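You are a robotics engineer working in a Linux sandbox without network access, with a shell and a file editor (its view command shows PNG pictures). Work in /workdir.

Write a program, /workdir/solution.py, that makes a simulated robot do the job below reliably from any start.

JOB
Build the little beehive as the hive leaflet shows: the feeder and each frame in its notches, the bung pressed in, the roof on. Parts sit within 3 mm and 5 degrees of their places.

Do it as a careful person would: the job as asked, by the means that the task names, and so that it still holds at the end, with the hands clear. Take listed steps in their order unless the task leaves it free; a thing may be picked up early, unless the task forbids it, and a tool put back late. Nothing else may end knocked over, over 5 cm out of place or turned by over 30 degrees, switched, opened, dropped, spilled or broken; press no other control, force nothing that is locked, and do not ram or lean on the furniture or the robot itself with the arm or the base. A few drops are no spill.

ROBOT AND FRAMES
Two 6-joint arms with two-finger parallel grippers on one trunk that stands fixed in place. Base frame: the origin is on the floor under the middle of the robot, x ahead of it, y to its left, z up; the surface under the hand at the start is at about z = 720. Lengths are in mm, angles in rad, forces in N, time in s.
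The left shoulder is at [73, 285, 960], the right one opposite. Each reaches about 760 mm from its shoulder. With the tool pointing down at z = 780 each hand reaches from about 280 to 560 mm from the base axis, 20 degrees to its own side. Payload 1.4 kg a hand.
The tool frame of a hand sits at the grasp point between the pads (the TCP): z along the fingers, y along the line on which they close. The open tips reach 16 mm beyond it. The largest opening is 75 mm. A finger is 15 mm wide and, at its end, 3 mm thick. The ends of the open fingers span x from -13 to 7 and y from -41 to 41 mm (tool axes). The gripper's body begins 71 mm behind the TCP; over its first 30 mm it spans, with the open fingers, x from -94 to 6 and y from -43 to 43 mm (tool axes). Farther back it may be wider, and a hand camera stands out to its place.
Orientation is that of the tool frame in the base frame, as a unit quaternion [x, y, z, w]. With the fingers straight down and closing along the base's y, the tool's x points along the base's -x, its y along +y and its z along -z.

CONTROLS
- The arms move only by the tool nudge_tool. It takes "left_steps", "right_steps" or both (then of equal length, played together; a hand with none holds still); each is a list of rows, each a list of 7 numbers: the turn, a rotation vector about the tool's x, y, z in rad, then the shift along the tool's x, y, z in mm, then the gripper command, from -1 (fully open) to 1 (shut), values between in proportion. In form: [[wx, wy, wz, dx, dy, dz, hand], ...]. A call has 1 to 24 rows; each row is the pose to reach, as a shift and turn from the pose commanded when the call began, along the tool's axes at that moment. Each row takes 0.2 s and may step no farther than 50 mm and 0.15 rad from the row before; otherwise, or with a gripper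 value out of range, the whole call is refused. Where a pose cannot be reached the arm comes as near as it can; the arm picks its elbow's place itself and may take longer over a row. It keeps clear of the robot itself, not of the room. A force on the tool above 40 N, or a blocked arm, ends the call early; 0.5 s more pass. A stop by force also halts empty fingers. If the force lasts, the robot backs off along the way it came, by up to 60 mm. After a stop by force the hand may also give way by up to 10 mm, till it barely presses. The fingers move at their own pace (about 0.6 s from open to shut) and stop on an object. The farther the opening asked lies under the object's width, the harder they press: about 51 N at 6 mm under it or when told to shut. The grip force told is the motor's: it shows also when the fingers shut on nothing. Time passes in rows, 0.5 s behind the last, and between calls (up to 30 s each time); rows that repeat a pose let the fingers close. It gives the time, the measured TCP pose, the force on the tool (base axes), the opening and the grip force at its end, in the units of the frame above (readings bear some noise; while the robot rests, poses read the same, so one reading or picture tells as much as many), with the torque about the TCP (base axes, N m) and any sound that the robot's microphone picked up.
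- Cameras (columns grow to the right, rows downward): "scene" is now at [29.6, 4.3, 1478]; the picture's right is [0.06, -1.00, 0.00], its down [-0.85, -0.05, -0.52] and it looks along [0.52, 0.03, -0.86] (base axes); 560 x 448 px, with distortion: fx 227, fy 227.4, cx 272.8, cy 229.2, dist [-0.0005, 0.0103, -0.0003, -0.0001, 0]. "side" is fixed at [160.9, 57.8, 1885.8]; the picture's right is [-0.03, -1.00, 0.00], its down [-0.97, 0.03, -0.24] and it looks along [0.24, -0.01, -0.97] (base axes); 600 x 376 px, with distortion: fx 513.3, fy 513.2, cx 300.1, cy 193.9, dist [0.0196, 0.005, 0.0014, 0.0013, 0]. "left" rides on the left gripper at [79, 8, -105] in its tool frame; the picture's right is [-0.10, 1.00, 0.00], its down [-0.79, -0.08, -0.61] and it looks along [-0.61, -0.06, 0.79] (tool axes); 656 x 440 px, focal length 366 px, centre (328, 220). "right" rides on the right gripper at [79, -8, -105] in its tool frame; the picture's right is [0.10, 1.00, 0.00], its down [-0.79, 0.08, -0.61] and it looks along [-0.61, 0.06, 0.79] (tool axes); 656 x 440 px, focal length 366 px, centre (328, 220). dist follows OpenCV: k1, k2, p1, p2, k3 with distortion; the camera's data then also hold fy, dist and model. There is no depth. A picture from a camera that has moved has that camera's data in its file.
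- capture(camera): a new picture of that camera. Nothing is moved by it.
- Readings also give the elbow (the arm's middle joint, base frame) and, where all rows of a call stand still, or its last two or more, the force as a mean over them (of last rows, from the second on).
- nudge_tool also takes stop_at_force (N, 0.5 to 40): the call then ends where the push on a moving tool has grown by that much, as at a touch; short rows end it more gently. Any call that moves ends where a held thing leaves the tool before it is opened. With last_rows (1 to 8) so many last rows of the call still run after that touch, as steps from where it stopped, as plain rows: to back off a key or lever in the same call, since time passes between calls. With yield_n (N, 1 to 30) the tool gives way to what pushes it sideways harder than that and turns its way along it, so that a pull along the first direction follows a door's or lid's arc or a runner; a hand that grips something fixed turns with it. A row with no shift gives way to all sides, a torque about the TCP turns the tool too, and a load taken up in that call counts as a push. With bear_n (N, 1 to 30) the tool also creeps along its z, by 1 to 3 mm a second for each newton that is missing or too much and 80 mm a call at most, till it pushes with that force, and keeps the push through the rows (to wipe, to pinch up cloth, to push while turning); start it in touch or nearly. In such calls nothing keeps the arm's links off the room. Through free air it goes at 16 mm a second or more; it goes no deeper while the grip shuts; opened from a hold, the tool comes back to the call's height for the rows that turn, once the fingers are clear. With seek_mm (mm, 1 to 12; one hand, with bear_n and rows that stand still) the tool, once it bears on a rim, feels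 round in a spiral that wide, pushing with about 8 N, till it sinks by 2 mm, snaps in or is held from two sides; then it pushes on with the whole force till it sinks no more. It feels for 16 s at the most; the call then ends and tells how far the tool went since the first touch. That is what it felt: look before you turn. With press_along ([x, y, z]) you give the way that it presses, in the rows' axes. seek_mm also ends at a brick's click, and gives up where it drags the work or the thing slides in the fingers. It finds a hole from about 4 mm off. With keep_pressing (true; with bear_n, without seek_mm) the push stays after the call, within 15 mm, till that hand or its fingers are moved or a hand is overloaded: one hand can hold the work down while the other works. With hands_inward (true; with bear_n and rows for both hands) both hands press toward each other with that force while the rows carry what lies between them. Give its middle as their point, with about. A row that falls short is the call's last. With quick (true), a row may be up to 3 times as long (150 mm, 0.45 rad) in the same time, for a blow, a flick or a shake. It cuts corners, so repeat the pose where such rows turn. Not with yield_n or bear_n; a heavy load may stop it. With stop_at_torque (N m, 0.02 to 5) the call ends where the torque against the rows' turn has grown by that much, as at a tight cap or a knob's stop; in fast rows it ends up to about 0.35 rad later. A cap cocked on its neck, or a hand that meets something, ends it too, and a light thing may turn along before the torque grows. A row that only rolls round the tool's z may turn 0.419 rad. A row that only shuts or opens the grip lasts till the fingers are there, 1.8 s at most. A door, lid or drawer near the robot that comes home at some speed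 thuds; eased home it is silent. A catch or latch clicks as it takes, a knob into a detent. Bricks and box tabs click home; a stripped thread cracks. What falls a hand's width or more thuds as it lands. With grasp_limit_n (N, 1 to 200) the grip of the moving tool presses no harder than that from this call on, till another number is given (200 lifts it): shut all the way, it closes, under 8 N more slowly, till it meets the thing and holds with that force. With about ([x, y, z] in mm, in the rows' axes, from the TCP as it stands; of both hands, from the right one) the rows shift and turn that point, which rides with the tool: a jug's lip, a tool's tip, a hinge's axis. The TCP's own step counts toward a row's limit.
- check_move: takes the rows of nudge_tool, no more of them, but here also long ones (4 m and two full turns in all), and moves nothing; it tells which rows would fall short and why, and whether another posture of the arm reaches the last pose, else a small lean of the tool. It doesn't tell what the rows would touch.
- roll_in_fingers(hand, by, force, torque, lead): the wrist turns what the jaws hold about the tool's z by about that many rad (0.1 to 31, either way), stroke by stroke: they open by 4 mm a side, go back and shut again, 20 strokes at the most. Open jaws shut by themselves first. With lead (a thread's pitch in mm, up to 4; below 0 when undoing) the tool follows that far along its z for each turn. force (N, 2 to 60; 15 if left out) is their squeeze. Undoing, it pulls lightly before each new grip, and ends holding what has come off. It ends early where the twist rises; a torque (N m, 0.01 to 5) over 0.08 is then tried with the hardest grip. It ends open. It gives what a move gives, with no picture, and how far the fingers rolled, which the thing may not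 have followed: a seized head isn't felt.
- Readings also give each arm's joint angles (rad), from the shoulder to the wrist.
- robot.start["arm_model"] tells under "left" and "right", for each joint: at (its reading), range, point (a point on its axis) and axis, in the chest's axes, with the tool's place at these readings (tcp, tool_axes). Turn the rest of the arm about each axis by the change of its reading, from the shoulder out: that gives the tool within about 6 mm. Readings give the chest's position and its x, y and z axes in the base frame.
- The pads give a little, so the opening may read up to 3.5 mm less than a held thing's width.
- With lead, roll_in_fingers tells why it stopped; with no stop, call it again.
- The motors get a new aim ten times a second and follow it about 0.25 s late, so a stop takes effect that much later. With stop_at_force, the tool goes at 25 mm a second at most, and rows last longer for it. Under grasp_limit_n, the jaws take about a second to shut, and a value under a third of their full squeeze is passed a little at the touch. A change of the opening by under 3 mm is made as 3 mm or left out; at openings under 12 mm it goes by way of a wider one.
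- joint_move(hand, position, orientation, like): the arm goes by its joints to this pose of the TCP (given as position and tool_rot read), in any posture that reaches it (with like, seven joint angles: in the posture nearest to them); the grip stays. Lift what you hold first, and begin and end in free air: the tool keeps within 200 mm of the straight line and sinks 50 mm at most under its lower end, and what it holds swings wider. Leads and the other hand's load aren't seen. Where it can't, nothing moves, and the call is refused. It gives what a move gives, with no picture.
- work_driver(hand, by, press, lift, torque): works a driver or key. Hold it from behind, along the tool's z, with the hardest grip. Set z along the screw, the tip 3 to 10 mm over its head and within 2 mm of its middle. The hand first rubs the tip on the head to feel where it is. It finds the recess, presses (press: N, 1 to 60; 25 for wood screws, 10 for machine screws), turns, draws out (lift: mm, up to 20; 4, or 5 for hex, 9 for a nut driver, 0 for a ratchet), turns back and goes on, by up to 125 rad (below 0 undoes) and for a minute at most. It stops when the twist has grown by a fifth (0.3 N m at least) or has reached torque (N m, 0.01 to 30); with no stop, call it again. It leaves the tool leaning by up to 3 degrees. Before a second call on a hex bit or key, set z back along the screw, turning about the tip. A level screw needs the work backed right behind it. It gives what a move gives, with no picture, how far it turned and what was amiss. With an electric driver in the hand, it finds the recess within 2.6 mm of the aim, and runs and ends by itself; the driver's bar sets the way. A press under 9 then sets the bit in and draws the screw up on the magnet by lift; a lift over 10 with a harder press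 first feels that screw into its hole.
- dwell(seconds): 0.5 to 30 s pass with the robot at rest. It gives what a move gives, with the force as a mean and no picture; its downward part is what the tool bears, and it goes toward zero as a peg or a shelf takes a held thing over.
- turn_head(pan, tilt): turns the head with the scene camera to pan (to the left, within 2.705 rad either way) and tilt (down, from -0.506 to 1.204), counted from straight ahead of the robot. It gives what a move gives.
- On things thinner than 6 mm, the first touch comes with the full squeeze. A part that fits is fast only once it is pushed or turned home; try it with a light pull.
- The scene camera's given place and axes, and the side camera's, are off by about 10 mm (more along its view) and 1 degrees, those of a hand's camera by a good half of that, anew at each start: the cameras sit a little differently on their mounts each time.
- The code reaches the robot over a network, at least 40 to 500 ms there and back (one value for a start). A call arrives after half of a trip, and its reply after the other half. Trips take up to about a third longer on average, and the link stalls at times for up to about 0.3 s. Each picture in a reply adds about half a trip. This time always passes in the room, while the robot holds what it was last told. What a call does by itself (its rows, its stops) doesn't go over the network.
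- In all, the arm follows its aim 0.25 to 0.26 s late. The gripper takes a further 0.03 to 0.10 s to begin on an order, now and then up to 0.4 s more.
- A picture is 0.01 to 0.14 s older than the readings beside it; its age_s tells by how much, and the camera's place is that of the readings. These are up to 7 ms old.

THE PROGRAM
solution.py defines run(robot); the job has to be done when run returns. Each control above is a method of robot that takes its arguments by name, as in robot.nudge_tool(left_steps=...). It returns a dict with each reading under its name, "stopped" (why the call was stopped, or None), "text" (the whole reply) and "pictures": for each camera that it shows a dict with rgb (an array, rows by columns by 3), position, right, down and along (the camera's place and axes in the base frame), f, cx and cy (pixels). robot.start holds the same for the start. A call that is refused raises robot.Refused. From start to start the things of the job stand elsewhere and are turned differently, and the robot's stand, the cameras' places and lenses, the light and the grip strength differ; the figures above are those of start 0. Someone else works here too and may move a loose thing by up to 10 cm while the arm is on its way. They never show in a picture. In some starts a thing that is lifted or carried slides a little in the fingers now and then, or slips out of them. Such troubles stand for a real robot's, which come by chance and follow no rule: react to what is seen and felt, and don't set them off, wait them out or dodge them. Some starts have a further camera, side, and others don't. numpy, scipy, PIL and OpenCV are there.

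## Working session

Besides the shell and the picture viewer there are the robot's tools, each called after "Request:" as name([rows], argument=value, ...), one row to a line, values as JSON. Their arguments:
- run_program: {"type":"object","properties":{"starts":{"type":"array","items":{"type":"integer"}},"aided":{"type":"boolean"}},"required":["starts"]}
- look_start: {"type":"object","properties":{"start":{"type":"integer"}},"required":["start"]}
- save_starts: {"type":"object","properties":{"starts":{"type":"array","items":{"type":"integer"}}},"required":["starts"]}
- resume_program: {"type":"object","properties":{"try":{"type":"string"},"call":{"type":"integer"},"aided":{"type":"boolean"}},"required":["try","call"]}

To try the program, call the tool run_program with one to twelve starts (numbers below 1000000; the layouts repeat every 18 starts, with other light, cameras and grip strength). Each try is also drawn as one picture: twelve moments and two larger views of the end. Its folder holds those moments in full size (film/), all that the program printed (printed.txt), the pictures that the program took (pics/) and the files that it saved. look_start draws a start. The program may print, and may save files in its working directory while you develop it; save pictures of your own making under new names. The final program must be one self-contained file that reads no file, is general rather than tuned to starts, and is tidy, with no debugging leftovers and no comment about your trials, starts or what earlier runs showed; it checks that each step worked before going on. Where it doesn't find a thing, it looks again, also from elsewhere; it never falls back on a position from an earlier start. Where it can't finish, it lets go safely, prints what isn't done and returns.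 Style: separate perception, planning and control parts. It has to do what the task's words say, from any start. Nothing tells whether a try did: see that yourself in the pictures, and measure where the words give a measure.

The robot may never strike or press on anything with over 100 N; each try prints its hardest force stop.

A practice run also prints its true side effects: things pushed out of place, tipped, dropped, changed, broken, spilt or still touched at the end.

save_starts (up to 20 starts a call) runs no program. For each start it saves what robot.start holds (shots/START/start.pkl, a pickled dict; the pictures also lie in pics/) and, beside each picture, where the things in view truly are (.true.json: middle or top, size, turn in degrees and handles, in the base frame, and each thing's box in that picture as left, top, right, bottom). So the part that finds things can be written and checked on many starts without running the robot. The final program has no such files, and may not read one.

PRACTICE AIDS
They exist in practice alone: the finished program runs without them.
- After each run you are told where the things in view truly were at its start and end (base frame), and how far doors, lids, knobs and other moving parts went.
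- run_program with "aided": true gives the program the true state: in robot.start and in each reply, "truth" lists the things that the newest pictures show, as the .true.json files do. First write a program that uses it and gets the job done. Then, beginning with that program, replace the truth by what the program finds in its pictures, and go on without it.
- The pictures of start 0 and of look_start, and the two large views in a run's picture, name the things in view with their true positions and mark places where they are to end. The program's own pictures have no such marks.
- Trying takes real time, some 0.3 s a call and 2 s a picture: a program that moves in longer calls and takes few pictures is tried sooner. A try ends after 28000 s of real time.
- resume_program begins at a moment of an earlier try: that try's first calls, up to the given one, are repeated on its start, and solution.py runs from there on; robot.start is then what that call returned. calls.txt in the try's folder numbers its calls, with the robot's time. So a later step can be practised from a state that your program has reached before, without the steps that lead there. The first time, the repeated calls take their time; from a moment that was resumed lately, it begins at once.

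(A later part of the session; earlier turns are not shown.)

```bash
cd /workdir; cat src/c_parts.py
```

```text
# ======================================================================================
# The parts: shapes, ways to grip them, ways they can lie. Axes: x away from the robot,
# y along the hive to the left, z up, as the part sits in the finished hive.
# ======================================================================================

TABLE, BOARD = 720.0, 730.0
NOTCHES = 85.0 - 34 * np.arange(6)
DECK, LEDGE, BOX_HEIGHT, RACK_LEDGE = 30.0, 92.0, 105.0, 76.0
CROWN_THICKNESS, CROWN_HEIGHT, HOLE = 8.0, 26.0, (0.0, -82.0)
PLUG_LENGTH, ROOF_DEPTH = 9.7, 38.0
X, Y = np.array([1.0, 0.0, 0.0]), np.array([0.0, 1.0, 0.0])
BOTH = (1, -1)
HALF_TURN = (pose(), turn("z", 180))


class Grasp:
    """A tool pose in the part's axes, with the part's width there, the opening to come with, and how far
    before it the fingers may first meet the part. Fingers that come askew turn the part as they shut."""

    def __init__(self, T, width, opening, cost, depth=20.0, askew=0):
        self.T, self.width, self.opening, self.cost, self.depth = T, width, opening, cost, depth
        self.askew, self.coming = askew, turn("z", askew) @ T

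    def turned(self, degrees):
        return Grasp(self.T, self.width, OPEN_WIDTH, self.cost, self.depth + 10, degrees) if degrees else self


def pinches(tip, across, down, width, pitches, shifts=(0,), room=8.0, cost=0.0, shift_cost=0.02, depth=20.0):
    """Grasps that close along `across`, with the fingertips as far `down` as the point `tip`."""
    grasps = []
    for sign, pitch, offset in itertools.product(BOTH, pitches, shifts):
        upright = pose(tip, np.c_[np.cross(sign * across, down), sign * across, down])
        s, c = np.sin(np.radians(pitch)), np.cos(np.radians(pitch))
        lowest = max(z * c + x * s for z, back, front, _ in FINGER[:2] for x in (back, front))
        T = upright @ shift(offset + 8 * s, 0, -lowest) @ turn("y", -pitch)
        grasps.append(Grasp(T, width, min(OPEN_WIDTH, width + 2 * room),
                            cost + (pitch / 60) ** 2 + shift_cost * abs(offset), depth))
    return grasps


class Part:
    def __init__(self, solids, mass=0.0, grasps=(), rests=(pose(),), alike=(pose(),), spacing=4.0, lines=(),
                 wobble=3.0, lookalikes=()):
        self.body = Body(solids, spacing, lines)
        self.mass, self.grasps, self.alike, self.wobble = mass, list(grasps), alike, wobble
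        self.lookalikes = lookalikes
        self.rests = [shift(z=-apply(T, self.body.corners)[:, 2].min()) @ T for T in rests]
        skin, self.patches = [], []
        for solid, middle, half in zip(solids, self.body.box_middles, self.body.box_halves):
            grid = np.array(list(itertools.product(*[np.linspace(-1, 1, 2 + int(h / 10)) for h in half])))
            skin.append(middle + half * grid[np.abs(grid).max(1) == 1])
            for axis, side, a, b in itertools.product(range(3), BOTH, (-0.6, 0, 0.6), (-0.5, 0.5)):
                if solid.material in COLOURS and np.prod(half) / half[axis] > 100:
                    point = middle + half * np.roll([side, a, b], axis) + 0.2 * side * np.eye(3)[axis]
                    self.patches.append((point, solid.material))
        skin = np.vstack(skin)
        self.skin = skin[np.unique((skin / 7).round(), axis=0, return_index=True)[1]]


COLOURS = ("paint", "metal", "comb")


def tooth(x, y, z, material):
    """One of the bevelled teeth between two notches."""
    return loft((x, (y - 7.25, y + 7.25), z), (x, (y - 7.25, y + 7.25), z + 4.8), (x, (y - 4.4, y + 4.4), z + 9.1),
                material=material)


def make_floor():
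    def rim(x, y, top_x, top_y):
        return loft((x, y, DECK), (x, y, 33.6), (top_x, top_y, 38))

    long = (-123.1, 123.1)
    solids = [block((-77.6, 77.6), (-130.5, 130.5), (20.5, DECK)), rim((67.5, 77.5), long, (70.2, 77.5), long),
              block((-115.7, -77.7), (-59.6, 59.6), (18.8, 28.5), "landing")]
    for s in BOTH:
        solids += [rim((-77.5, 77.5), span(123.1, 133, s), (-77.5, 77.5), span(125.8, 133, s)),
                   rim((-77.5, -67.5), span(49.9, 123.1, s), (-77.5, -70.2), span(49.9, 123.1, s)),
                   block((-76.9, 76.9), span(83.6, 113.5, s), (0, 20.5))]
    return Part(solids, wobble=0.1, lookalikes=HALF_TURN[1:])


def make_box():
    inner, top = (-108.3, 108.3), BOX_HEIGHT
    solids = [block((52.6, 66.5), inner, (0, LEDGE), "paint"), block((-66.5, -52.6), inner, (12, LEDGE), "paint"),
              block((-66.8, -66.5), (-96, -66), (46.5, 76.5), "paper")]
    grasps = []
    for s in BOTH:
        post, plate = span(34.2, 43.2, s), span(27.2, 43.2, s)
        solids += [block((-66.5, 66.5), span(108.3, 122, s), (0, top), "paint"),
                   block(span(60.6, 66.5, s), inner, (LEDGE, top), "paint"),
                   block((-66.5, -52.6), span(25, 108.3, s), (0, 12), "paint"),
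                   loft(((-72, -66.5), post, 0), ((-72, -66.5), post, 40), ((-72, -66.5), span(35.7, 41.7, s), 44.6),
                        material="tin"),
                   loft(((-74.5, -72), plate, 0), ((-74.5, -72), plate, 39), ((-74.5, -73.5), plate, 44.7),
                        material="tin")]
        solids += [tooth(span(52.6, 60.6, s), 34 * k, LEDGE, "tin") for k in range(-3, 4)]
        grasps += pinches((59.55 * s, 0, 60), X, -UP, 13.9, range(-24, 49, 12), (0, -15, 15), room=14,
                          shift_cost=0.04, depth=45)
        grasps += pinches((0, 115.15 * s, 60), Y, -UP, 13.7, range(0, 49, 12), room=14, cost=2.0, depth=45)
    return Part(solids, 0.35, grasps, lookalikes=HALF_TURN[1:])


def top_bar_grasps(body_width):
    """The grasps that frames and feeder share: by the bar, by the body, and by the ends of the bar."""
    grasps = pinches((0, 0, -9), Y, -UP, 18, range(-10, 71, 10), (0, 20, -20), room=4.5)
    grasps += pinches((0, 0, -48), Y, UP, body_width, (0, 30), cost=0.5)
    for s in BOTH:
        grasps += pinches((26 * s, 0, -42), Y, -s * X, body_width, (-30, 0, 30), cost=0.5)
    return grasps


def frame_solids():
    return [block((-59.3, 59.3), (-9, 9), (0, 10.3), "bar"), block((-41.4, 41.4), (-7.9, 7.9), (-70.3, -63.2)),
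            block((-41.4, 41.4), (-6, 6), (-63.2, 0), "comb"),
            *[block(span(41.4, 47.4, s), (-7.9, 7.9), (-70.3, 0)) for s in BOTH]]


def make_frame():
    grasps = top_bar_grasps(15.8)
    for s, end in itertools.product(BOTH, BOTH):
        grasps += pinches((56.5 * end, -5 * s, 5.15), UP, -s * Y, 10.3, (0,), room=6, cost=1.5)
    return Part(frame_solids(), 0.04, grasps, (pose(), turn("x", 90)), HALF_TURN, 3.0)


def make_feeder():
    solids = [block((-59.3, 59.3), (-9.1, 9.1), (0, 10.3)), block((-46.6, 46.6), (-11.6, 11.6), (-70.3, -15.5), "paint"),
              *[block(span(42, 45, s), (-7.7, 7.7), (-15.5, 0), "paint") for s in BOTH]]
    grasps = top_bar_grasps(23.2)
    for s in BOTH:
        grasps += pinches((0, -7 * s, 5.15), UP, -s * Y, 10.3, (-15, 0, 15, 30), (0, 15, -15), room=5, cost=0.7)
    label = [((40 * s, -9.1, 10.3), (40 * s, 9.1, 10.3), UP, UP) for s in BOTH]
    part = Part(solids, 0.05, grasps, (pose(), turn("x", 90)), HALF_TURN, 3.0, label)
    part.patches += [(np.array([x, 0, 10.5]), "paint") for x in np.linspace(-32, 32, 8)]
    return part


def rack_solids():
    solids = [block((-75, 225), (-200, 110), (-10, 0), "board"), block((-67.2, 9.6), (-156.2, -150.6), (0, 20.3)),
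              block((-67.2, 9.6), (-167.3, -161.3), (0, 20.3))]
    for s in BOTH:
        x = span(52.2, 62.5, s)
        solids += [block(x, (-106.5, 106.5), (65.7, RACK_LEDGE), "rail")]
        solids += [tooth(x, y, RACK_LEDGE, "wood") for y in (-101.5, -68, -34, 0, 34, 68, 101.5)]
        solids += [block(span(53.4, 62, s), span(98.6, 107, t), (0, 65.7)) for t in BOTH]
    return solids


def make_full_rack():
    solids = rack_solids()[1:]
    for y in NOTCHES[:5]:
        solids += moved(frame_solids(), shift(0, y, RACK_LEDGE))
    return Part(solids, wobble=0.2, lookalikes=[shift(0, 34) @ turn("z", 180)])


def make_slide():
    plate = (0, 4)
    solids = [loft((plate, (-30.5, 30.5), 0), (plate, (-33, 33), 2.5), (plate, (-33, 33), 76), material="metal"),
              block((-20, 0), (-9, 9), (57, 75))]
    grasps = pinches((-2.5, 0, 66), Y, X, 18, range(-60, 61, 15), room=9)
    grasps += pinches((-2.5, 0, 66), UP, X, 18, (-30, 0, 30), room=9, cost=0.5)
    for z, cost in ((28, 0.3), (38, 0.0), (50, 0.2), (62, 0.5)):
        grasps += pinches((-6, 0, z), Y, -X, 66, range(-45, 61, 15), cost=cost)
    rests = (turn("y", -71), turn("y", -90), turn("y", 90))
    turned = [shift(2, 0, 38) @ T @ shift(-2, 0, -38) for T in (turn("x", 180), turn("y", 180), turn("z", 180))]
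    return Part(solids, 0.06, grasps, rests, spacing=2.0, wobble=9.0, lookalikes=turned)


def make_crown():
    t = CROWN_THICKNESS
    solids = [block((-66.2, 66.2), (-122, 122), (0, t), "ply"),
              *[block((-65.7, 65.7), (y - 6.7, y + 6.7), (t, 25.3)) for y in (-115, 0, 115)]]
    angles = np.linspace(0, 2 * np.pi, 25)
    ring = np.c_[HOLE[0] + 13 * np.cos(angles), HOLE[1] + 13 * np.sin(angles), np.full(25, t)]
    grasps = pinches((0, 0, t + 2.5), Y, -UP, 13.4, range(-30, 71, 10), (0, 15, -15, 30, -30, 45, -45), room=12,
                     shift_cost=0.04)
    return Part(solids, 0.15, grasps, lines=[(a, b, UP, UP) for a, b in zip(ring, ring[1:])], lookalikes=HALF_TURN[1:])


def make_bung():
    solids = [lathe((16, PLUG_LENGTH), (16, 23)), lathe((10, 0), (12.5, 3), (12.5, PLUG_LENGTH))]
    turns = [turn("z", a) for a in range(0, 360, 15)]
    grasps = [grasp for T in turns[:12] for grasp in pinches((0, 0, 11.5), T[:3, 1], -UP, 32, (0, 20, 35, 45, 55), room=7)]
    return Part(solids, 0.005, grasps, alike=turns, spacing=2.0)


def make_roof():
    solids = [block((-76.5, 76.5), (-132, 132), (39, 46), "metal"), block((-75.5, 75.5), (-131, 131), (0, 39)),
              block((-7.1, 7.1), (-39, 39), (46, 65.5))]
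    grasps = pinches((0, 0, 48), X, -UP, 14.2, range(-35, 86, 10), (0, 12, -12, 24, -24, 34, -34), room=12,
                     shift_cost=0.08)
    return Part(solids, 0.3, grasps, alike=HALF_TURN)


PARTS = {"floor": make_floor(), "box": make_box(), "slide": make_slide(), "feeder": make_feeder(),
         "frame": make_frame(), "crown": make_crown(), "bung": make_bung(), "roof": make_roof(),
         "rack": Part(rack_solids()), "stock": make_full_rack()}
FRAMES = [f"frame {k}" for k in range(1, 6)]


def part_of(name):
    return PARTS[name.split()[0]]


class Seat:
    """A part's place on its base, and its way there as offsets from that place: first where it waits, then where
    it is lined up to within the play, then the steps by which it feels its way in. A tight fit goes only so far
    without a press; `watched` is the height that the other hand's camera looks at."""

    def __init__(self, base, place, way, play, watched=0.0, tight=0.0):
        self.base, self.place, self.play, self.watched, self.tight = base, place, play, watched, tight
        self.hover, self.entry, *self.steps = way


def heights(*values):
    return [shift(z=value) for value in values]


ALONG_THE_WALL = [shift(0.7, 0, z) @ turn("y", -1.5) for z in (50, 37)]

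# The steps of the leaflet, in their order.
SEATS = {"box": Seat("floor", shift(z=DECK), heights(30, 13, -1), 1.3),
         "slide": Seat("box", shift(x=-71.2), [shift(-16, 0, 60), shift(-5, 0, 52), *ALONG_THE_WALL, *heights(18, -2)], 1.5, 50),
         "feeder": Seat("box", shift(0, NOTCHES[5], LEDGE), heights(98, 17, 5, -2), 1.0),
         **{name: Seat("box", shift(0, y, LEDGE), heights(98, 17, 5, -2), 1.0) for name, y in zip(FRAMES, NOTCHES)},
         "crown": Seat("box", shift(z=BOX_HEIGHT), heights(22, 4, -1.5), 1.0),
         "bung": Seat("crown", shift(*HOLE, CROWN_THICKNESS - PLUG_LENGTH), heights(36, 14, 3), 1.0, tight=7.0),
         "roof": Seat("box", shift(z=BOX_HEIGHT + CROWN_HEIGHT - ROOF_DEPTH), heights(60, 43, 30, 15, 3, -2), 1.3)}
```

```bash
cd /workdir; cat src/d_match.py src/e_world.py
```

```text
# ======================================================================================
# Perception I: fitting a body's edges to one picture
# ======================================================================================

BINS = 12


class Picture:
    """A camera picture, its lens, and maps of the nearest edge of each direction."""

    def __init__(self, data):
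        self.rgb = data["rgb"]
        self.size = np.array(self.rgb.shape[1::-1])
        self.f = float(data["f"])
        self.centre = np.array([data["cx"], data["cy"]]) - 0.5
        self.lens = np.zeros(4)
        axes = np.array([data["right"], data["down"], data["along"]]).T
        self.told_pose = pose(data["position"], Rotation.from_matrix(axes).as_matrix())
        self.log = cv2.GaussianBlur(np.log(self.rgb.astype(np.float32) + 25), (0, 0), 0.6)
        self._maps = None

    def project(self, points):
        """Pixels of points; the lens's errors are its scale, its centre and its radial bend."""
        ray = points[..., :2] / np.maximum(points[..., 2:], 1.0)
        spread = np.minimum(ray[..., :1] ** 2 + ray[..., 1:] ** 2, 2.0)
        return ray * (self.f * (1 + self.lens[0] + self.lens[3] * spread)) + (self.centre + self.lens[1:3])

    def inside(self, pixels, border=3):
        return ((pixels > border) & (pixels < self.size - 1 - border)).all(-1)

    def index(self, pixels):
        column = np.clip(pixels[..., 0] + 0.5, 0, self.size[0] - 1).astype(np.int32)
        return np.clip(pixels[..., 1] + 0.5, 0, self.size[1] - 1).astype(np.int32), column

    @property
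    def maps(self):
        """Per direction and pixel: the way (x, y) to the nearest edge, and its strength."""
        if self._maps is None:
            y, x = np.mgrid[-5:6, -5:6]
            normals = [(np.cos(a), np.sin(a)) for a in np.arange(BINS) * np.pi / BINS]
            slopes = []
            for nx, ny in normals:
                across, along = x * nx + y * ny, y * nx - x * ny
                kernel = across * np.exp(-across ** 2 / 1.1 - along ** 2 / 9.0)
                slope = cv2.filter2D(self.log, -1, (kernel / (kernel * across).sum()).astype(np.float32))
                slopes.append(np.sqrt(np.einsum("ijk,ijk->ij", slope, slope)))
            strongest = np.max(slopes, axis=0)
            self.faint = float(np.clip(2.0 * np.percentile(strongest[::4, ::4], 25), 0.02, 0.06))
            grid = np.dstack(np.meshgrid(*map(np.arange, self.size))).astype(np.float32)
            self._maps = np.zeros((BINS, *strongest.shape, 3), np.float16)
            for out, slope, (nx, ny) in zip(self._maps, slopes, normals):
                before, after = (cv2.warpAffine(slope, np.float32([[1, 0, s * nx], [0, 1, s * ny]]), tuple(self.size),
                                                borderMode=cv2.BORDER_REPLICATE) for s in (1, -1))
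                edge = (slope > before) & (slope >= after) & (slope > 0.88 * strongest) & (slope > 0.8 * self.faint)
                edge[0, 0] = True
                _, label = cv2.distanceTransformWithLabels((~edge).astype(np.uint8), cv2.DIST_L2, 5,
                                                           labelType=cv2.DIST_LABEL_PIXEL)
                a, b, c = before[edge], slope[edge], after[edge]
                offset = np.clip(0.5 * (a - c) / np.minimum(a - 2 * b + c, -1e-9), -0.5, 0.5)
                table = np.c_[grid[edge] + offset[:, None] * [nx, ny], b * b / (b * b + self.faint ** 2)]
                nearest = table.astype(np.float32)[label - 1]
                nearest[..., :2] -= grid
                out[:] = nearest
        return self._maps

    def nearest_edge(self, pixels, bins):
        rows, columns = self.index(pixels)
        found = self.maps[bins, rows, columns].astype(float)
        return found[..., :2] + np.stack([columns, rows], -1) - pixels, found[..., 2]

    def edge_offsets(self, pixels, normals, sigma):
        """Sub-pixel way along each normal to the edges near by, with a weight and a match score."""
        reach = np.ceil(3 * sigma + 1)
        steps = np.arange(-reach - 0.5, reach + 0.51, 0.5)
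        line = pixels[:, None] + steps[:, None] * normals[:, None]
        tangents = normals[:, None, ::-1] * [-1, 1]
        profile = sum(cv2.remap(self.log, (line + k * tangents).astype(np.float32), None, cv2.INTER_LINEAR,
                                borderMode=cv2.BORDER_REPLICATE) for k in range(-2, 3)) / 5
        slope = np.linalg.norm(profile[:, 2:] - profile[:, :-2], axis=2)
        a, b, c = slope[:, :-2], slope[:, 1:-1], slope[:, 2:]
        way = steps[2:-2] + np.clip(0.25 * (a - c) / np.minimum(a - 2 * b + c, -1e-9), -0.5, 0.5)
        weight = ((b > a) & (b >= c)) * b * b / (b * b + self.faint ** 2) * np.exp(-way ** 2 / (2 * sigma ** 2))
        total = weight.sum(1)
        return (weight * way).sum(1) / (total + 1e-9), total / (total + 0.25), weight.max(1)


def direction_bins(normals):
    return np.round(np.arctan2(normals[..., 1], normals[..., 0]) * BINS / np.pi).astype(int) % BINS


def unscreened(points, keep, screens):
    """Strikes from `keep` those points (given in the camera) that the screens hide."""
    for screen, S, grow in screens:
        back = inverse(S)
        if keep.any():
            keep[keep] = ~screen.hides(apply(back, points[keep]), back[:3, 3], grow, start=2.5)
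    return keep


class Outline:
    """The edge points of a body that a picture should show, about evenly spread over it."""

    def __init__(self, picture, body, T, screens=(), spacing=4.0):
        index = body.visible(inverse(T)[:3, 3])
        points = apply(T, body.points[index])
        pixels = picture.project(points)
        step = picture.project(points + body.along[index] @ T[:3, :3].T) - pixels
        length = np.linalg.norm(step, axis=1)
        keep = (points[:, 2] > 20) & picture.inside(pixels)
        keep &= (index * 0.618034) % 1 < length * body.spacing / spacing
        keep = unscreened(points, keep, screens)
        self.index = index[keep]
        self.points = body.points[self.index]
        self.pixels, self.lengths = pixels[keep], length[keep] * body.spacing
        self.normals = unit(step[keep])[:, ::-1] * [-1, 1]
        self.picture = picture

    def __len__(self):
        return len(self.index)

    def jacobian(self, T):
        """Pixels, and their motion along the normals per twist of the body and per error of the lens."""
        p, n, f = apply(T, self.points), self.normals, self.picture.f
        ray = p[:, :2] / p[:, 2:]
        outward = (n * ray).sum(1)
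        a = np.c_[n, -outward] * (f / p[:, 2:]) @ T[:3, :3]
        return self.picture.project(p), np.c_[a, np.cross(self.points, a),
                                              f * outward, n, f * outward * (ray ** 2).sum(1)]


class Match:
    """A fitted pose in the camera, what the picture alone tells of it, and how well it fits."""

    def __init__(self, T, information=None, pull=None, score=0.0, count=0, merit=-np.inf):
        self.T, self.information, self.pull = T, information, pull
        self.score, self.count, self.merit = score, count, merit


def scatter_fit(picture, outline, T, covariance, starts):
    """Twists of T that fit best, found by running many starts to their nearest edges at once."""
    J = outline.jacobian(T)[1][:, :6]
    spread = np.sqrt(np.median(np.einsum("ni,ij,nj->n", J, covariance, J)))
    twists = np.random.default_rng(0).normal(size=(starts, 6)) @ np.linalg.cholesky(covariance).T * 1.2
    twists[0] = 0
    prior, bins = np.linalg.inv(covariance), direction_bins(outline.normals)
    pairs = (J[:, :, None] * J[:, None]).reshape(-1, 36)
    widest = np.clip(0.6 * spread, 1.5, 7)
    for step, sigma in enumerate(np.r_[widest, np.geomspace(widest, 1.3, 9), 1.1]):
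        poses = np.tile(np.eye(4), (len(twists), 1, 1))
        poses[:, :3, :3], poses[:, :3, 3] = Rotation.from_rotvec(twists[:, 3:]).as_matrix(), twists[:, :3]
        pixels = picture.project(apply(T @ poses, outline.points))
        way, strength = picture.nearest_edge(pixels, bins)
        error = (way * outline.normals).sum(-1)
        weight = strength * np.exp(-(error ** 2 + 0.2 * (way ** 2).sum(-1)) / (2.4 * sigma ** 2))
        weight *= picture.inside(pixels, 0)
        merit = 0.3 * weight.sum(1) - 0.5 * np.einsum("ki,ij,kj->k", twists, prior, twists)
        noise = 8 * sigma
        H = (weight @ pairs).reshape(-1, 6, 6) / noise + prior
        twists = twists + 1.3 * np.linalg.solve(H, ((weight * error) @ J / noise - twists @ prior)[..., None])[..., 0]
        if step in (4, 7):
            twists = twists[np.argsort(-merit)[:max(8, len(twists) // 2)]]
    best = []
    for twist in twists[np.argsort(-merit)]:
        if len(best) < 3 and all(np.sqrt(np.mean((J @ (twist - other)) ** 2)) > 1.0 for other in best):
            best.append(twist)
    return best


def polish_fit(picture, body, T, expected, covariance, screens):
    """Sub-pixel fit from T on, held near the expected pose by its covariance."""
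    prior = np.linalg.inv(covariance)
    for step, sigma in enumerate((2.0, 1.5, 1.2, 1.0, 1.0, 0.8, 0.8)):
        if step in (0, 3):
            outline = Outline(picture, body, T, screens)
            if len(outline) < 8:
                return Match(T)
        pixels, J = outline.jacobian(T)
        error, weight, score = picture.edge_offsets(pixels, outline.normals, sigma)
        hits = np.bincount(body.edge[outline.index], weight)[body.edge[outline.index]]
        weight = weight / (0.5 + 0.12 * hits)
        information, pull = J.T @ (J * weight[:, None]), J.T @ (weight * error)
        off = to_twist(inverse(expected) @ T)
        match = Match(T, information, pull, score.mean(), len(outline),
                      0.3 * (score - 0.3).sum() - 0.5 * off @ prior @ off)
        T = T @ from_twist(1.2 * np.linalg.solve(information[:6, :6] + prior, pull[:6] - prior @ off))
    return match


def fit_body(picture, body, T, covariance, screens=(), starts=120):
    """Best fit of the body near the pose T (in the camera), whose twist has this covariance."""
    outline = Outline(picture, body, T, screens)
    if len(outline) > 350:
        outline = Outline(picture, body, T, screens, spacing=4.0 * len(outline) / 300)
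    if len(outline) < 8:
        return Match(T)
    fits = [polish_fit(picture, body, T @ from_twist(twist), T, covariance, screens)
            for twist in scatter_fit(picture, outline, T, covariance, starts)]
    return max(fits, key=lambda match: match.merit)
# ======================================================================================
# Perception II: one Kalman filter over the arms' errors and the places of all parts
# ======================================================================================

SLOP = np.radians(0.12)
FLEX = np.array([0, 0.001, 0.001, 0.008, 0.018, 0.008])
STRAIN = np.diag(np.radians([0.2, 0.2, 0.2, 0.7, 1.0, 0.7]) ** 2)


def spread(mm, degrees):
    """Covariance of a twist; each of the two may be one number or three."""
    return np.diag(np.r_[np.broadcast_to(mm, 3), np.radians(np.broadcast_to(degrees, 3))] ** 2.0)


def doubt_about(centre, mm, degrees):
    """Covariance of a part that may have shifted, and turned about a point or pose given in its own axes."""
    A = adjoint(centre if centre.ndim == 2 else pose(centre))
    return A @ spread(mm, degrees) @ A.T


ARM_ERRORS = {"offset": np.diag(np.radians([1.5, 1.5, 2, 2, 2, 2]) ** 2),
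              "flex": np.diag([0, 0.002, 0.002, 0.009, 0.009, 0.012]) ** 2,
              "slop": np.eye(6) * SLOP ** 2,
              "strain": np.zeros((6, 6)),
              "base": spread(7, 0.7),
              "mount": spread(4.5, 0.7),
              "lens": np.diag([0.003, 2.5, 2.5, 0.008]) ** 2}


def chain(a, b):
    """Product of two poses, each with the Jacobian of its twist."""
    return a[0] @ b[0], adjoint(inverse(b[0])) @ a[1] + b[1]


def seen_from(a, b):
    return chain((inverse(a[0]), -adjoint(a[0]) @ a[1]), b)


class World:
    """What is believed of the arms and parts. A part's pose is kept in the axes of the hand or part that holds it."""

    def __init__(self):
        self.value, self.rows, self.P = {}, {}, np.zeros((0, 0))
        self.holder, self.reading, self.width = {}, {}, {}
        self.load = {hand: () for hand in SIDE}
        self.surveyed = False
        for hand in SIDE:
            for key, covariance in ARM_ERRORS.items():
                usual = {"base": shoulder(hand), "mount": CAMERA_MOUNT[hand], "flex": FLEX}
                self._set((hand, key), usual.get(key, np.zeros(len(covariance))), covariance)

    def _set(self, key, value, covariance, J=None):
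        """Gives a key a new value: a function of the state so far (J), plus fresh uncertainty."""
        size = len(covariance)
        J = np.zeros((size, len(self.P))) if J is None else J
        if key not in self.rows:
            self.rows[key] = slice(len(self.P), len(self.P) + size)
            self.P, J = np.pad(self.P, (0, size)), np.pad(J, ((0, 0), (0, size)))
        rows, cross = self.rows[key], J @ self.P
        self.P[rows], self.P[:, rows] = cross, cross.T
        self.P[rows, rows] = cross @ J.T + covariance
        self.value[key] = value

    def _own(self, key):
        return self.value[key], np.eye(len(self.P))[self.rows[key]]

    # ---- the arms

    def read(self, hand, tool):
        """Takes in the tool pose that the motors tell."""
        q = joint_angles(shoulder(hand), tool)
        kept = np.exp(-np.sum((q - self.reading.get(hand, q)) ** 2) / 0.6 ** 2)
        slop, J = self._own((hand, "slop"))
        self._set((hand, "slop"), kept * slop, (1 - kept ** 2) * ARM_ERRORS["slop"], kept * J)
        self.reading[hand] = q

    def strain(self, hand, touching):
        """While a hand presses on something, its joints bend further by an unknown amount."""
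        self._set((hand, "strain"), np.zeros(6), STRAIN * touching)

    def held(self, hand):
        return next((name for name, holder in self.holder.items() if holder == hand), None)

    def bear(self, hand, weight):
        """Notes how much weight (kg) bears on a hand at the middle of its part."""
        name = self.held(hand)
        self.load[hand] = (weight, apply(self.value[name], part_of(name).body.middle)) if name else ()

    def _torques(self, hand, q):
        return gravity_torques(link_poses(shoulder(hand), q), *self.load[hand])

    def bias(self, hand, q):
        """How far the true joint angles lie from those read."""
        return (self.value[hand, "offset"] + self.value[hand, "slop"] + self.value[hand, "strain"]
                + self.value[hand, "flex"] * self._torques(hand, q))

    def links(self, hand):
        return link_poses(self.value[hand, "base"], self.posture(hand))

    def tool(self, hand):
        base, J = self._own((hand, "base"))
        links = self.links(hand)
        back = inverse(links[-1])
        J = adjoint(back @ base) @ J
        turns = np.array([adjoint(back @ link)[:, 3 + axis] for link, axis in zip(links, JOINT_AXES)]).T
        for key in ("offset", "slop", "strain"):
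            J[:, self.rows[hand, key]] = turns
        J[:, self.rows[hand, "flex"]] = turns * self._torques(hand, self.reading[hand])
        return links[-1], J

    def camera(self, hand):
        return chain(self.tool(hand), self._own((hand, "mount")))

    def reading_for(self, hand, posture):
        """The joint angles that the motors will tell when the arm truly has this posture."""
        return posture - self.bias(hand, posture - self.value[hand, "offset"])

    # ---- the parts

    def frame(self, name):
        """Pose and Jacobian of a part, or of a hand's tool."""
        if name in SIDE:
            return self.tool(name)
        holder = self.holder[name]
        return chain(self.frame(holder), self._own(name)) if holder else self._own(name)

    def pose(self, name):
        if name in SIDE:
            return self.links(name)[-1]
        return self.pose(self.holder[name]) @ self.value[name] if self.holder[name] else self.value[name]

    def posture(self, hand):
        return self.reading[hand] + self.bias(hand, self.reading[hand])

    def put(self, name, T, covariance, on=None, holder=None):
        """Believes a part to have the pose T, in the room or relative to another frame."""
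        place = (T, np.zeros((6, len(self.P))))
        place = chain(self.frame(on), place) if on else place
        place = seen_from(self.frame(holder), place) if holder else place
        self._set(name, place[0], covariance, place[1])
        self.holder[name] = holder

    def hand_to(self, name, holder, covariance):
        self.put(name, pose(), covariance, on=name, holder=holder)

    def root(self, name):
        """The part at the bottom of the pile that this one belongs to."""
        holder = self.holder[name]
        return name if holder is None or holder in SIDE else self.root(holder)

    def pile(self, name):
        """A part and all that it carries."""
        return [name] + [above for other, holder in self.holder.items() if holder == name for above in self.pile(other)]

    def doubt(self, name, covariance):
        self.P[self.rows[name], self.rows[name]] += covariance

    def forget(self, name):
        self.holder.pop(name, None)

    def relative(self, a, b):
        """Pose of b in a, and its covariance."""
        T, J = seen_from(self.frame(a), self.frame(b))
        return T, J @ self.P @ J.T

    def in_camera(self, hand, name):
        T, J = seen_from(self.camera(hand), self.frame(name))
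        return T, J @ self.P @ J.T + spread(0.2, 0.05)

    # ---- measurements

    def _update(self, measure, information, pull):
        """Iterated update; measure() gives the measurement's offset from the belief, and its Jacobian."""
        prior, step = dict(self.value), np.zeros(len(self.P))
        for _ in range(3):
            offset, H = measure()
            gain = self.P @ H.T @ np.linalg.inv(np.eye(len(H)) + information @ H @ self.P @ H.T)
            step = gain @ (pull + information @ (offset + H @ step))
            for key, value in prior.items():
                change = step[self.rows[key]]
                self.value[key] = value @ from_twist(change) if value.ndim == 2 else value + change
        self.P = self.P - gain @ information @ H @ self.P
        self.P = (self.P + self.P.T) / 2

    def take_match(self, hand, name, match, lens, noise=spread(0.15, 0.05)):
        def measure():
            T, J = seen_from(self.camera(hand), self.frame(name))
            now, lens_J = self._own((hand, "lens"))
            return np.r_[to_twist(inverse(T) @ match.T), lens - now], np.vstack([J, lens_J])

        soften = np.linalg.inv(np.eye(10) + match.information @ np.pad(noise, (0, 4)))
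        self._update(measure, soften @ match.information, soften @ match.pull)

    def take_fact(self, a, b, T, covariance):
        """Learns that b has the pose T in a."""
        def measure():
            now, J = seen_from(self.frame(a), self.frame(b))
            return to_twist(inverse(now) @ T), J

        self._update(measure, np.linalg.inv(covariance), np.zeros(6))
```

```bash
cd /workdir; cat src/f_search.py src/g_space.py
```

```text
# ======================================================================================
# Perception III: searching pictures for a part that may lie anywhere
# ======================================================================================

CELL = 3.0


def colour_map(picture, material):
    """How well each pixel's hue suits a material, judged against the wood that fills most of the picture."""
    log = cv2.GaussianBlur(np.log(picture.rgb.astype(np.float32) + 6), (0, 0), 1.2)
    red, yellow = log[..., 0] - log[..., 1], log[..., 1] - log[..., 2]
    wooden = (red > 0.15) & (yellow > 0.25) & (picture.rgb[..., 0] > 70)
    if wooden.sum() > 500:
        red, yellow = red - np.median(red[wooden]), yellow - np.median(yellow[wooden])
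    else:
        red, yellow = red - 0.35, yellow - 0.5
    lead = {"paint": -red - 0.25, "metal": np.minimum(-yellow - 0.08, red + 0.45), "comb": yellow - 0.25}[material]
    return (0.5 + 0.5 * np.tanh(lead / 0.1)) * (picture.rgb.max(2) > 25)


class View:
    """A picture with its camera's pose and the arms that stood in its way."""

    def __init__(self, world, hand, picture):
        self.world, self.hand, self.picture = world, hand, picture
        self.camera, J = world.camera(hand)
        if "floor" in world.holder:
            J = seen_from(world.frame("floor"), (self.camera, J))[1]
        self.back, self.doubt = inverse(self.camera), J @ world.P @ J.T + spread(1.0, 0.15)
        self.arms = [(body, self.back @ T, 2.0) for body, T in arm_bodies(world, hand)[:1]]
        self.arms += [(body, self.back @ T, 6.0) for body, T in arm_bodies(world, OTHER[hand])]
        self.eye = self.camera[:3, 3]
        self.colour = functools.lru_cache(maxsize=None)(functools.partial(colour_map, picture))

    def screens(self, name):
        """All that may hide a part: bodies, their poses in the camera, and how far to keep from their outlines."""
        return self.arms + [(part_of(other).body, self.back @ self.world.pose(other), 0.3)
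                            for other in self.world.holder if other != name]

    def shows(self, points, name=None):
        """Which points in the room are in the picture and not hidden."""
        seen = apply(self.back, points)
        return unscreened(seen, (seen[:, 2] > 20) & self.picture.inside(self.picture.project(seen), 15), self.screens(name))

    def colours(self, name, T):
        """How well each of a part's coloured faces that are in sight shows its colour."""
        part = part_of(name)
        points = np.reshape([point for point, _ in part.patches], (-1, 3))
        seen = apply(T, points)
        pixels = self.picture.project(seen)
        shown = unscreened(seen, (seen[:, 2] > 20) & self.picture.inside(pixels), self.screens(name))
        shown &= ~part.body.hides(points, inverse(T)[:3, 3])
        rows, columns = self.picture.index(pixels)
        return [self.colour(part.patches[k][1])[rows[k], columns[k]] for k in np.flatnonzero(shown)]

    def evidence(self, name):
        """Per direction and pixel, how much nearer an edge of no other known thing is than usual; and where arms are."""
        near = (m[..., 2] * np.exp(-(m[..., 0] ** 2 + m[..., 1] ** 2) / 12.0) for m in map(np.float32, self.picture.maps))
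        evidence = np.array([n - 0.6 * cv2.blur(n, (25, 25)) for n in near])
        covered = np.zeros(evidence.shape[1:], np.uint8)
        for body, S, _ in self.screens(name):
            if body.spacing:
                outline = Outline(self.picture, body, S, spacing=0.1)
                for (u, v), (a, b), number in zip(outline.pixels, outline.normals, direction_bins(outline.normals)):
                    cv2.line(evidence[number], (int(u + 3 * b), int(v - 3 * a)), (int(u - 3 * b), int(v + 3 * a)), 0, 5)
            else:
                for corners in (apply(S, solid.corners) for solid in body.solids):
                    if (corners[:, 2] > 5).any():
                        hull = cv2.convexHull(np.clip(self.picture.project(corners), -3000, 3000).astype(np.int32))
                        cv2.fillConvexPoly(covered, hull, 1)
        return evidence, cv2.dilate(covered, np.ones((7, 7), np.uint8)) > 0


def top_features(part, rest):
    """Edge points (with their directions) and colour patches that show from above when the part lies so."""
    body = part.body
    eyes = [apply(inverse(rest), np.array([400.0 * a, 400.0 * b, 1000])) for a in BOTH for b in BOTH]
    votes = sum(np.bincount(body.visible(eye), minlength=len(body.points)) for eye in eyes)
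    index = np.flatnonzero(votes >= 3)
    index = index[np.argsort((index * 0.618034) % 1)[:110]]
    patches = [(apply(rest, point), material) for point, material in part.patches
               if not any(body.hides(point[None], eye)[0] for eye in eyes)]
    return apply(rest, body.points[index]), body.along[index] @ rest[:3, :3].T, patches


def kept(method):
    """Keeps a method's results in its object."""
    def wrapper(self, *arguments):
        if (method, arguments) not in self.kept:
            self.kept[method, arguments] = method(self, *arguments)
        return self.kept[method, arguments]

    return wrapper


class Sweep:
    """Tries a part at every turn and every place between two corners, in several views at once."""

    def __init__(self, views, name, low, high):
        self.views, self.part = views, part_of(name)
        self.evidence = [view.evidence(name) for view in views]
        self.border = int(self.part.body.radius / CELL) + 2
        self.xs, self.ys = (np.arange(low[k] - self.border * CELL, high[k] + self.border * CELL, CELL) for k in (0, 1))
        self.ground = np.dstack([*np.meshgrid(self.xs, self.ys, indexing="ij"), np.zeros((len(self.xs), len(self.ys)))])
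        self.kept = {}

    @kept
    def level(self, z):
        """For each view: rays to the places at a height, their pixels, and which of them show."""
        out = []
        for view, (_, covered) in zip(self.views, self.evidence):
            seen = apply(view.back, self.ground + z * UP).astype(np.float32)
            pixels = view.picture.project(seen)
            index = tuple(map(np.int16, view.picture.index(pixels)))
            shown = (seen[..., 2] > 20) & view.picture.inside(pixels) & ~covered[index]
            out.append((seen[..., :2] / np.maximum(seen[..., 2:], 1), index, shown))
        return out

    def pooled(self, z, values):
        shown = [shown for _, _, shown in self.level(z)]
        return ((sum(v * s for v, s in zip(values, shown)) + 0.05) / (sum(shown) + 0.5)).astype(np.float32)

    @kept
    def edges(self, z, heading, slope):
        values = []
        for view, (evidence, _), (ray, index, _) in zip(self.views, self.evidence, self.level(z)):
            way = view.back[:3, :3] @ (turn("z", heading) @ turn("y", -slope))[:3, 0]
            values.append(evidence[(direction_bins((way[:2] - ray * way[2])[..., ::-1] * [-1, 1]), *index)])
        return self.pooled(z, values)

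    @kept
    def colours(self, z, material):
        return self.pooled(z, [view.colour(material)[index] for view, (_, index, _) in zip(self.views, self.level(z))])

    def window(self, layer, point):
        i, j = (self.border + np.round(point[:2] / CELL)).astype(int)
        return layer[i:i + len(self.xs) - 2 * self.border, j:j + len(self.ys) - 2 * self.border]

    def best(self, rest, count):
        """The best poses of the part, lying so, each with its score."""
        rest = pose(-apply(rest, self.part.body.middle) * [1, 1, 0]) @ rest
        points, along, patches = top_features(self.part, rest)
        turns = len(self.part.alike) if rest[2, 2] ** 2 > 0.99 else 1
        yaws = np.arange(0, 360 / turns, min(15, 1.3 * np.degrees(1 / self.border)))
        scores = []
        for R in (turn("z", yaw)[:3, :3] for yaw in yaws):
            score = 0
            for point, way in zip(points @ R.T, along @ R.T):
                heading, slope = np.round(np.degrees([np.arctan2(way[1], way[0]), np.arcsin(np.clip(way[2], -1, 1))]) / 15)
                slope *= -1 if heading % 24 >= 12 else 1
                score += self.window(self.edges(5 * round(point[2] / 5), 15 * (heading % 12), 15 * slope), point)
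            score /= len(points)
            for point, material in patches:
                score += 0.3 / len(patches) * self.window(self.colours(10 * round(point[2] / 10), material), R @ point)
            scores.append(score)
        best, which = np.max(scores, 0), np.argmax(scores, 0)
        peaks = np.argwhere(best >= cv2.dilate(best, np.ones((7, 7), np.uint8)))
        return [(best[i, j], shift(self.xs[self.border + i], self.ys[self.border + j]) @ turn("z", yaws[which[i, j]]) @ rest)
                for i, j in peaks[np.argsort(-best[tuple(peaks.T)])[:count]]]


def lying_doubt(part, T, mm=3.0, degrees=2.5):
    """Covariance of a part that was found lying at about T: it may stand on a board or lean on its edge."""
    level = inverse(T) @ pose(apply(T, part.body.middle))
    return doubt_about(level, (mm, mm, min(5.0, 2.5 * part.wobble)), (part.wobble, part.wobble, degrees))


class Sighting:
    """A guess of a part's pose, fitted to one view after the other and rated by them all."""

    def __init__(self, name, T, covariance):
        self.name, self.T, self.covariance = name, T, covariance
        self.hits, self.count, self.colours, self.match = 0.0, 0, [], None

    def add(self, view):
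        A = adjoint(inverse(self.T) @ view.camera)
        slip = A @ view.doubt @ A.T
        T = view.back @ self.T
        if not self.count:
            slip = self._less_lateral(slip, T)
        self.match = match = fit_body(view.picture, part_of(self.name).body, T, self.covariance + slip,
                                      view.screens(self.name), starts=250 if np.trace(slip[3:, 3:]) > 1e-3 else 80)
        if match.count:
            told = match.information[:6, :6]
            gain = self.covariance @ np.linalg.inv(np.eye(6) + told @ (self.covariance + slip))
            if match.score > 0.45:
                self.T = self.T @ from_twist(gain @ (match.pull[:6] + told @ to_twist(inverse(T) @ match.T)))
                self.covariance = self.covariance - 0.85 * gain @ told @ self.covariance
            outline = Outline(view.picture, part_of(self.name).body, match.T, view.screens(self.name), spacing=0.1)
            share = np.minimum(outline.lengths / 4, 1)
            self.hits += share @ view.picture.edge_offsets(outline.pixels, outline.normals, 0.9)[2]
            self.count += share.sum()
            self.colours += view.colours(self.name, match.T)
        return self

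    def _less_lateral(self, slip, T):
        """A guess made from a picture lies about right across that picture, wherever its camera truly was."""
        middle = part_of(self.name).body.middle
        ray = unit(middle - inverse(T)[:3, 3])
        H = np.vstack([skew(ray) @ np.c_[np.eye(3), -skew(middle)] / 3.0, np.r_[0, 0, 0, self.T[2, :3]] / 0.03])
        return slip - slip @ H.T @ np.linalg.solve(H @ slip @ H.T + np.eye(4), H @ slip)

    @property
    def rating(self):
        """How well the part fits, from 0 to about 1."""
        return (self.hits + 0.3 * 25) / (self.count + 25) + 0.25 * (sum(self.colours) + 1.2) / (len(self.colours) + 2) - 0.15

    @property
    def weight(self):
        """How much speaks for the guess, all told."""
        return (self.rating - 0.45) * (self.count + 25)

    def differs(self, other):
        part = part_of(self.name)
        apart = np.linalg.norm(apply(self.T, part.body.middle) - apply(other.T, part.body.middle))
        return apart > 20 or min(gap(self.T, other.T @ T)[1] for T in part.alike) > 30


def is_taken(world, name, T):
    """Whether another known thing fills the room that this one would take at T."""
    body = part_of(name).body
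    return (distances(apply(T, body.box_middles), scenery(world, [name]), 1.0) < -2).mean() > 0.4


def search(views, name, rests, low, high, guesses=(), fits=6):
    """Sightings of a part that suit the views, the best first."""
    part, sweep = part_of(name), Sweep(views, name, low, high)
    found = sorted((entry for rest in rests for entry in sweep.best(rest, fits)), key=lambda entry: -entry[0])
    guesses = [*guesses, *[T for _, T in found if not is_taken(views[0].world, name, T)][:fits]]

    def sight(T):
        sighting = Sighting(name, T, lying_doubt(part, T))
        for view in sorted(views, key=lambda v: -len(Outline(v.picture, part.body, v.back @ T, v.arms))):
            sighting.add(view)
        return sighting

    sightings = sorted(map(sight, guesses), key=lambda sighting: -sighting.weight)
    sightings += [sight(best.T @ T) for best in sightings[:1] for T in part.lookalikes]
    sightings = [s for s in sightings if apply(s.T, part.body.corners)[:, 2].min() > TABLE - 9]
    return sorted(sightings, key=lambda sighting: -sighting.weight)
# ======================================================================================
# Planning I: free space and routes through it
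# ======================================================================================

# The robot's plate, mast and shoulders, with the room that it keeps round them.
TRUNK = Body([block((-100, 157), (-417, 417), (0, 880)), block((-100, 75), (-75, 75), (0, 1600)),
              *[block((-10, 122), span(238, 362, s), (0, 985)) for s in BOTH]], 0)
TABLE_TOP = Body([block((0, 2000), (-2000, 2000), (0, TABLE))], 0)
# What stands round the hive's floor, in the floor's axes: the leaflet behind it and the shelf to the right.
SURROUNDINGS = Body([*[block((168 + 0.25 * z, 380), (-215, 215), (z, z + 55)) for z in range(0, 275, 55)],
                     block((-700, 700), (-1200, -652), (-700, 1200))], 0)
# Room that the arms keep out of till they have seen what is there.
UNSEEN = Body([block((150, 2000), (-2000, 2000), (0, 850)), block((560, 2000), (-280, 280), (0, 1000)),
               block((-500, 2000), (-2000, -640), (0, 2000))], 0)
TRAVEL_GAP = 18.0


def arm_bodies(world, hand, posture=None):
    links = world.links(hand) if posture is None else link_poses(world.value[hand, "base"], posture)
    return [(gripper_body(round(world.width[hand])), links[-1])] + [(body, links[k]) for k, body in LINK_BODIES]


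def scenery(world, without=()):
    """Bodies and their poses: what stands round the hive, and all parts but those named."""
    bodies = [(part_of(name).body, world.pose(name)) for name in world.holder if name not in without]
    return bodies + ([(SURROUNDINGS, world.pose("floor"))] if "floor" in world.holder else [])


def obstacles(world, without=()):
    room = [TRUNK, TABLE_TOP] + ([] if world.surveyed else [UNSEEN])
    return [(body, pose()) for body in room] + scenery(world, without)


def distances(points, bodies, limit):
    """Distance of points (any shape) from the nearest body, no more than limit."""
    flat = points.reshape(-1, 3)
    out = np.broadcast_to(limit, points.shape[:-1]).astype(float).ravel()
    low, high = flat.min(0) - out.max(), flat.max(0) + out.max()
    for body, T in bodies:
        middle, half = apply(T, body.middle), np.abs(T[:3, :3]) @ (body.high - body.middle)
        if (middle + half > low).all() and (middle - half < high).all():
            out = body.distance(apply(inverse(T), flat), out)
    return out.reshape(points.shape[:-1])


class Space:
    """Where one arm may be, among the given bodies and with the given load (a part and its pose in the tool)."""

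    def __init__(self, world, hand, bodies, load=None):
        self.hand, self.bodies, self.load = hand, bodies, load
        self.base, self.bias = world.value[hand, "base"], world.bias(hand, world.reading[hand])

    @classmethod
    def now(cls, world, hand):
        name = world.held(hand)
        bodies = obstacles(world, world.pile(name) if name else ()) + arm_bodies(world, OTHER[hand])
        return cls(world, hand, bodies, name and (part_of(name), world.value[name]))

    def solve(self, tools):
        """Postures for tool poses, and how far (rad) they stay from the joints' limits."""
        q = joint_angles(self.base, tools)
        return q, np.where(q[..., 2] > 0.3, joint_margin(q - self.bias), -1.0)

    def tool(self, q):
        return link_poses(self.base, q)[..., -1, :, :]

    def clearance(self, q, width, limit=30.0):
        """For each of several postures, the least gap that the arm and its load leave."""
        balls = arm_balls(round(width))
        links = link_poses(self.base, q)
        points = np.concatenate([apply(links[:, k], balls[balls[:, 0] == k, 1:4]) for k in (1, 2, 3, 6)], 1)
        radii = balls[:, 4] + 2.0 * (balls[:, 4] > 0)
        gaps = (distances(points, self.bodies, radii + limit) - radii).min(1)
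        if self.load:
            part, grip = self.load
            poses, arm = links[:, -1] @ grip, balls[:, 0] < 6
            own = distances(apply(inverse(poses), points[:, arm]), [(part.body, pose())], radii[arm] + limit) - radii[arm]
            gaps = np.min([gaps, own.min(1), distances(apply(poses, part.skin), self.bodies, limit).min(1)], 0)
        return gaps

    def sweep(self, a, b, step=12.0):
        """Postures from a to b, about `step` mm apart."""
        return np.linspace(a, b, 2 + int(travel(a, b) / step))

    def route(self, start, goal, width):
        """Postures to pass through from start to goal, or None. Near its ends a route may run close to things."""
        ends = np.array([start, goal])
        tools, end_gaps = self.tool(ends), self.clearance(ends, width)
        ways = [shift(z=up) @ T @ shift(z=-back) for T in tools for up, back in
                ((25, 0), (60, 0), (120, 0), (200, 0), (0, 30), (0, 80), (70, 70), (160, 90))]
        ways += [shift(x, y, 0) @ T for T in tools for x, y in ((-60, 0), (0, 50), (0, -50))]
        between, margin = self.solve(np.array(ways))
        high = [(heading, lean, 1.75, 1.1, 0, 0) for heading in (-0.9, -0.4, 0, 0.4, 0.9) for lean in (-0.5, 0.05)]
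        middles = [(start + goal) / 2 + [0, -lift, 0, 0, 0, 0] for lift in (0.2, 0.45, 0.7)]
        middles += [end + [0, -lift, 0, 0, 0, 0] for end in ends for lift in (0.3, 0.6)]
        nodes = np.vstack([ends, between[margin > 0.03], high, middles])
        nodes = nodes[(joint_margin(nodes - self.bias) > 0.03) | (np.arange(len(nodes)) < 2)]

        def free(postures):
            away = travel(postures[:, None], ends)
            needed = np.minimum(TRAVEL_GAP, (end_gaps - 1.5 + 0.12 * np.maximum(away - 25, 0)).min(1))
            return self.clearance(postures, width) >= needed

        nodes = nodes[free(nodes)]
        lengths = travel(nodes[:, None], nodes) + 40
        tried = np.zeros(lengths.shape, bool)
        for _ in range(150):
            before = dijkstra(lengths, indices=0, return_predecessors=True)[1]
            if before[1] < 0:
                break
            path = [1]
            while path[0]:
                path.insert(0, before[path[0]])
            for a, b in zip(path, path[1:]):
                if not tried[a, b] and not free(self.sweep(nodes[a], nodes[b], 16.0)).all():
                    lengths[a, b] = lengths[b, a] = np.inf
                    break
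                tried[a, b] = tried[b, a] = True
            else:
                return nodes[path]
        return None


def travel(a, b):
    """About how far (mm) the hand moves between two postures."""
    return np.linalg.norm((a - b) * [450, 450, 350, 220, 190, 110], axis=-1)


def parking(world, hand, others=()):
    """A posture that keeps an arm out of the way, also of these postures of the other arm."""
    postures = np.array([(SIDE[hand] * heading, lean, elbow, wrist, 0, 0) for heading in (0, 0.5, 1.0)
                         for lean, elbow, wrist in ((-0.5, 1.75, 1.3), (-0.3, 1.15, 1.4))])
    bodies = obstacles(world, world.holder) + [body for q in others for body in arm_bodies(world, OTHER[hand], q)]
    return postures[Space(world, hand, bodies).clearance(postures, OPEN_WIDTH, 70.0).argmax()]
```

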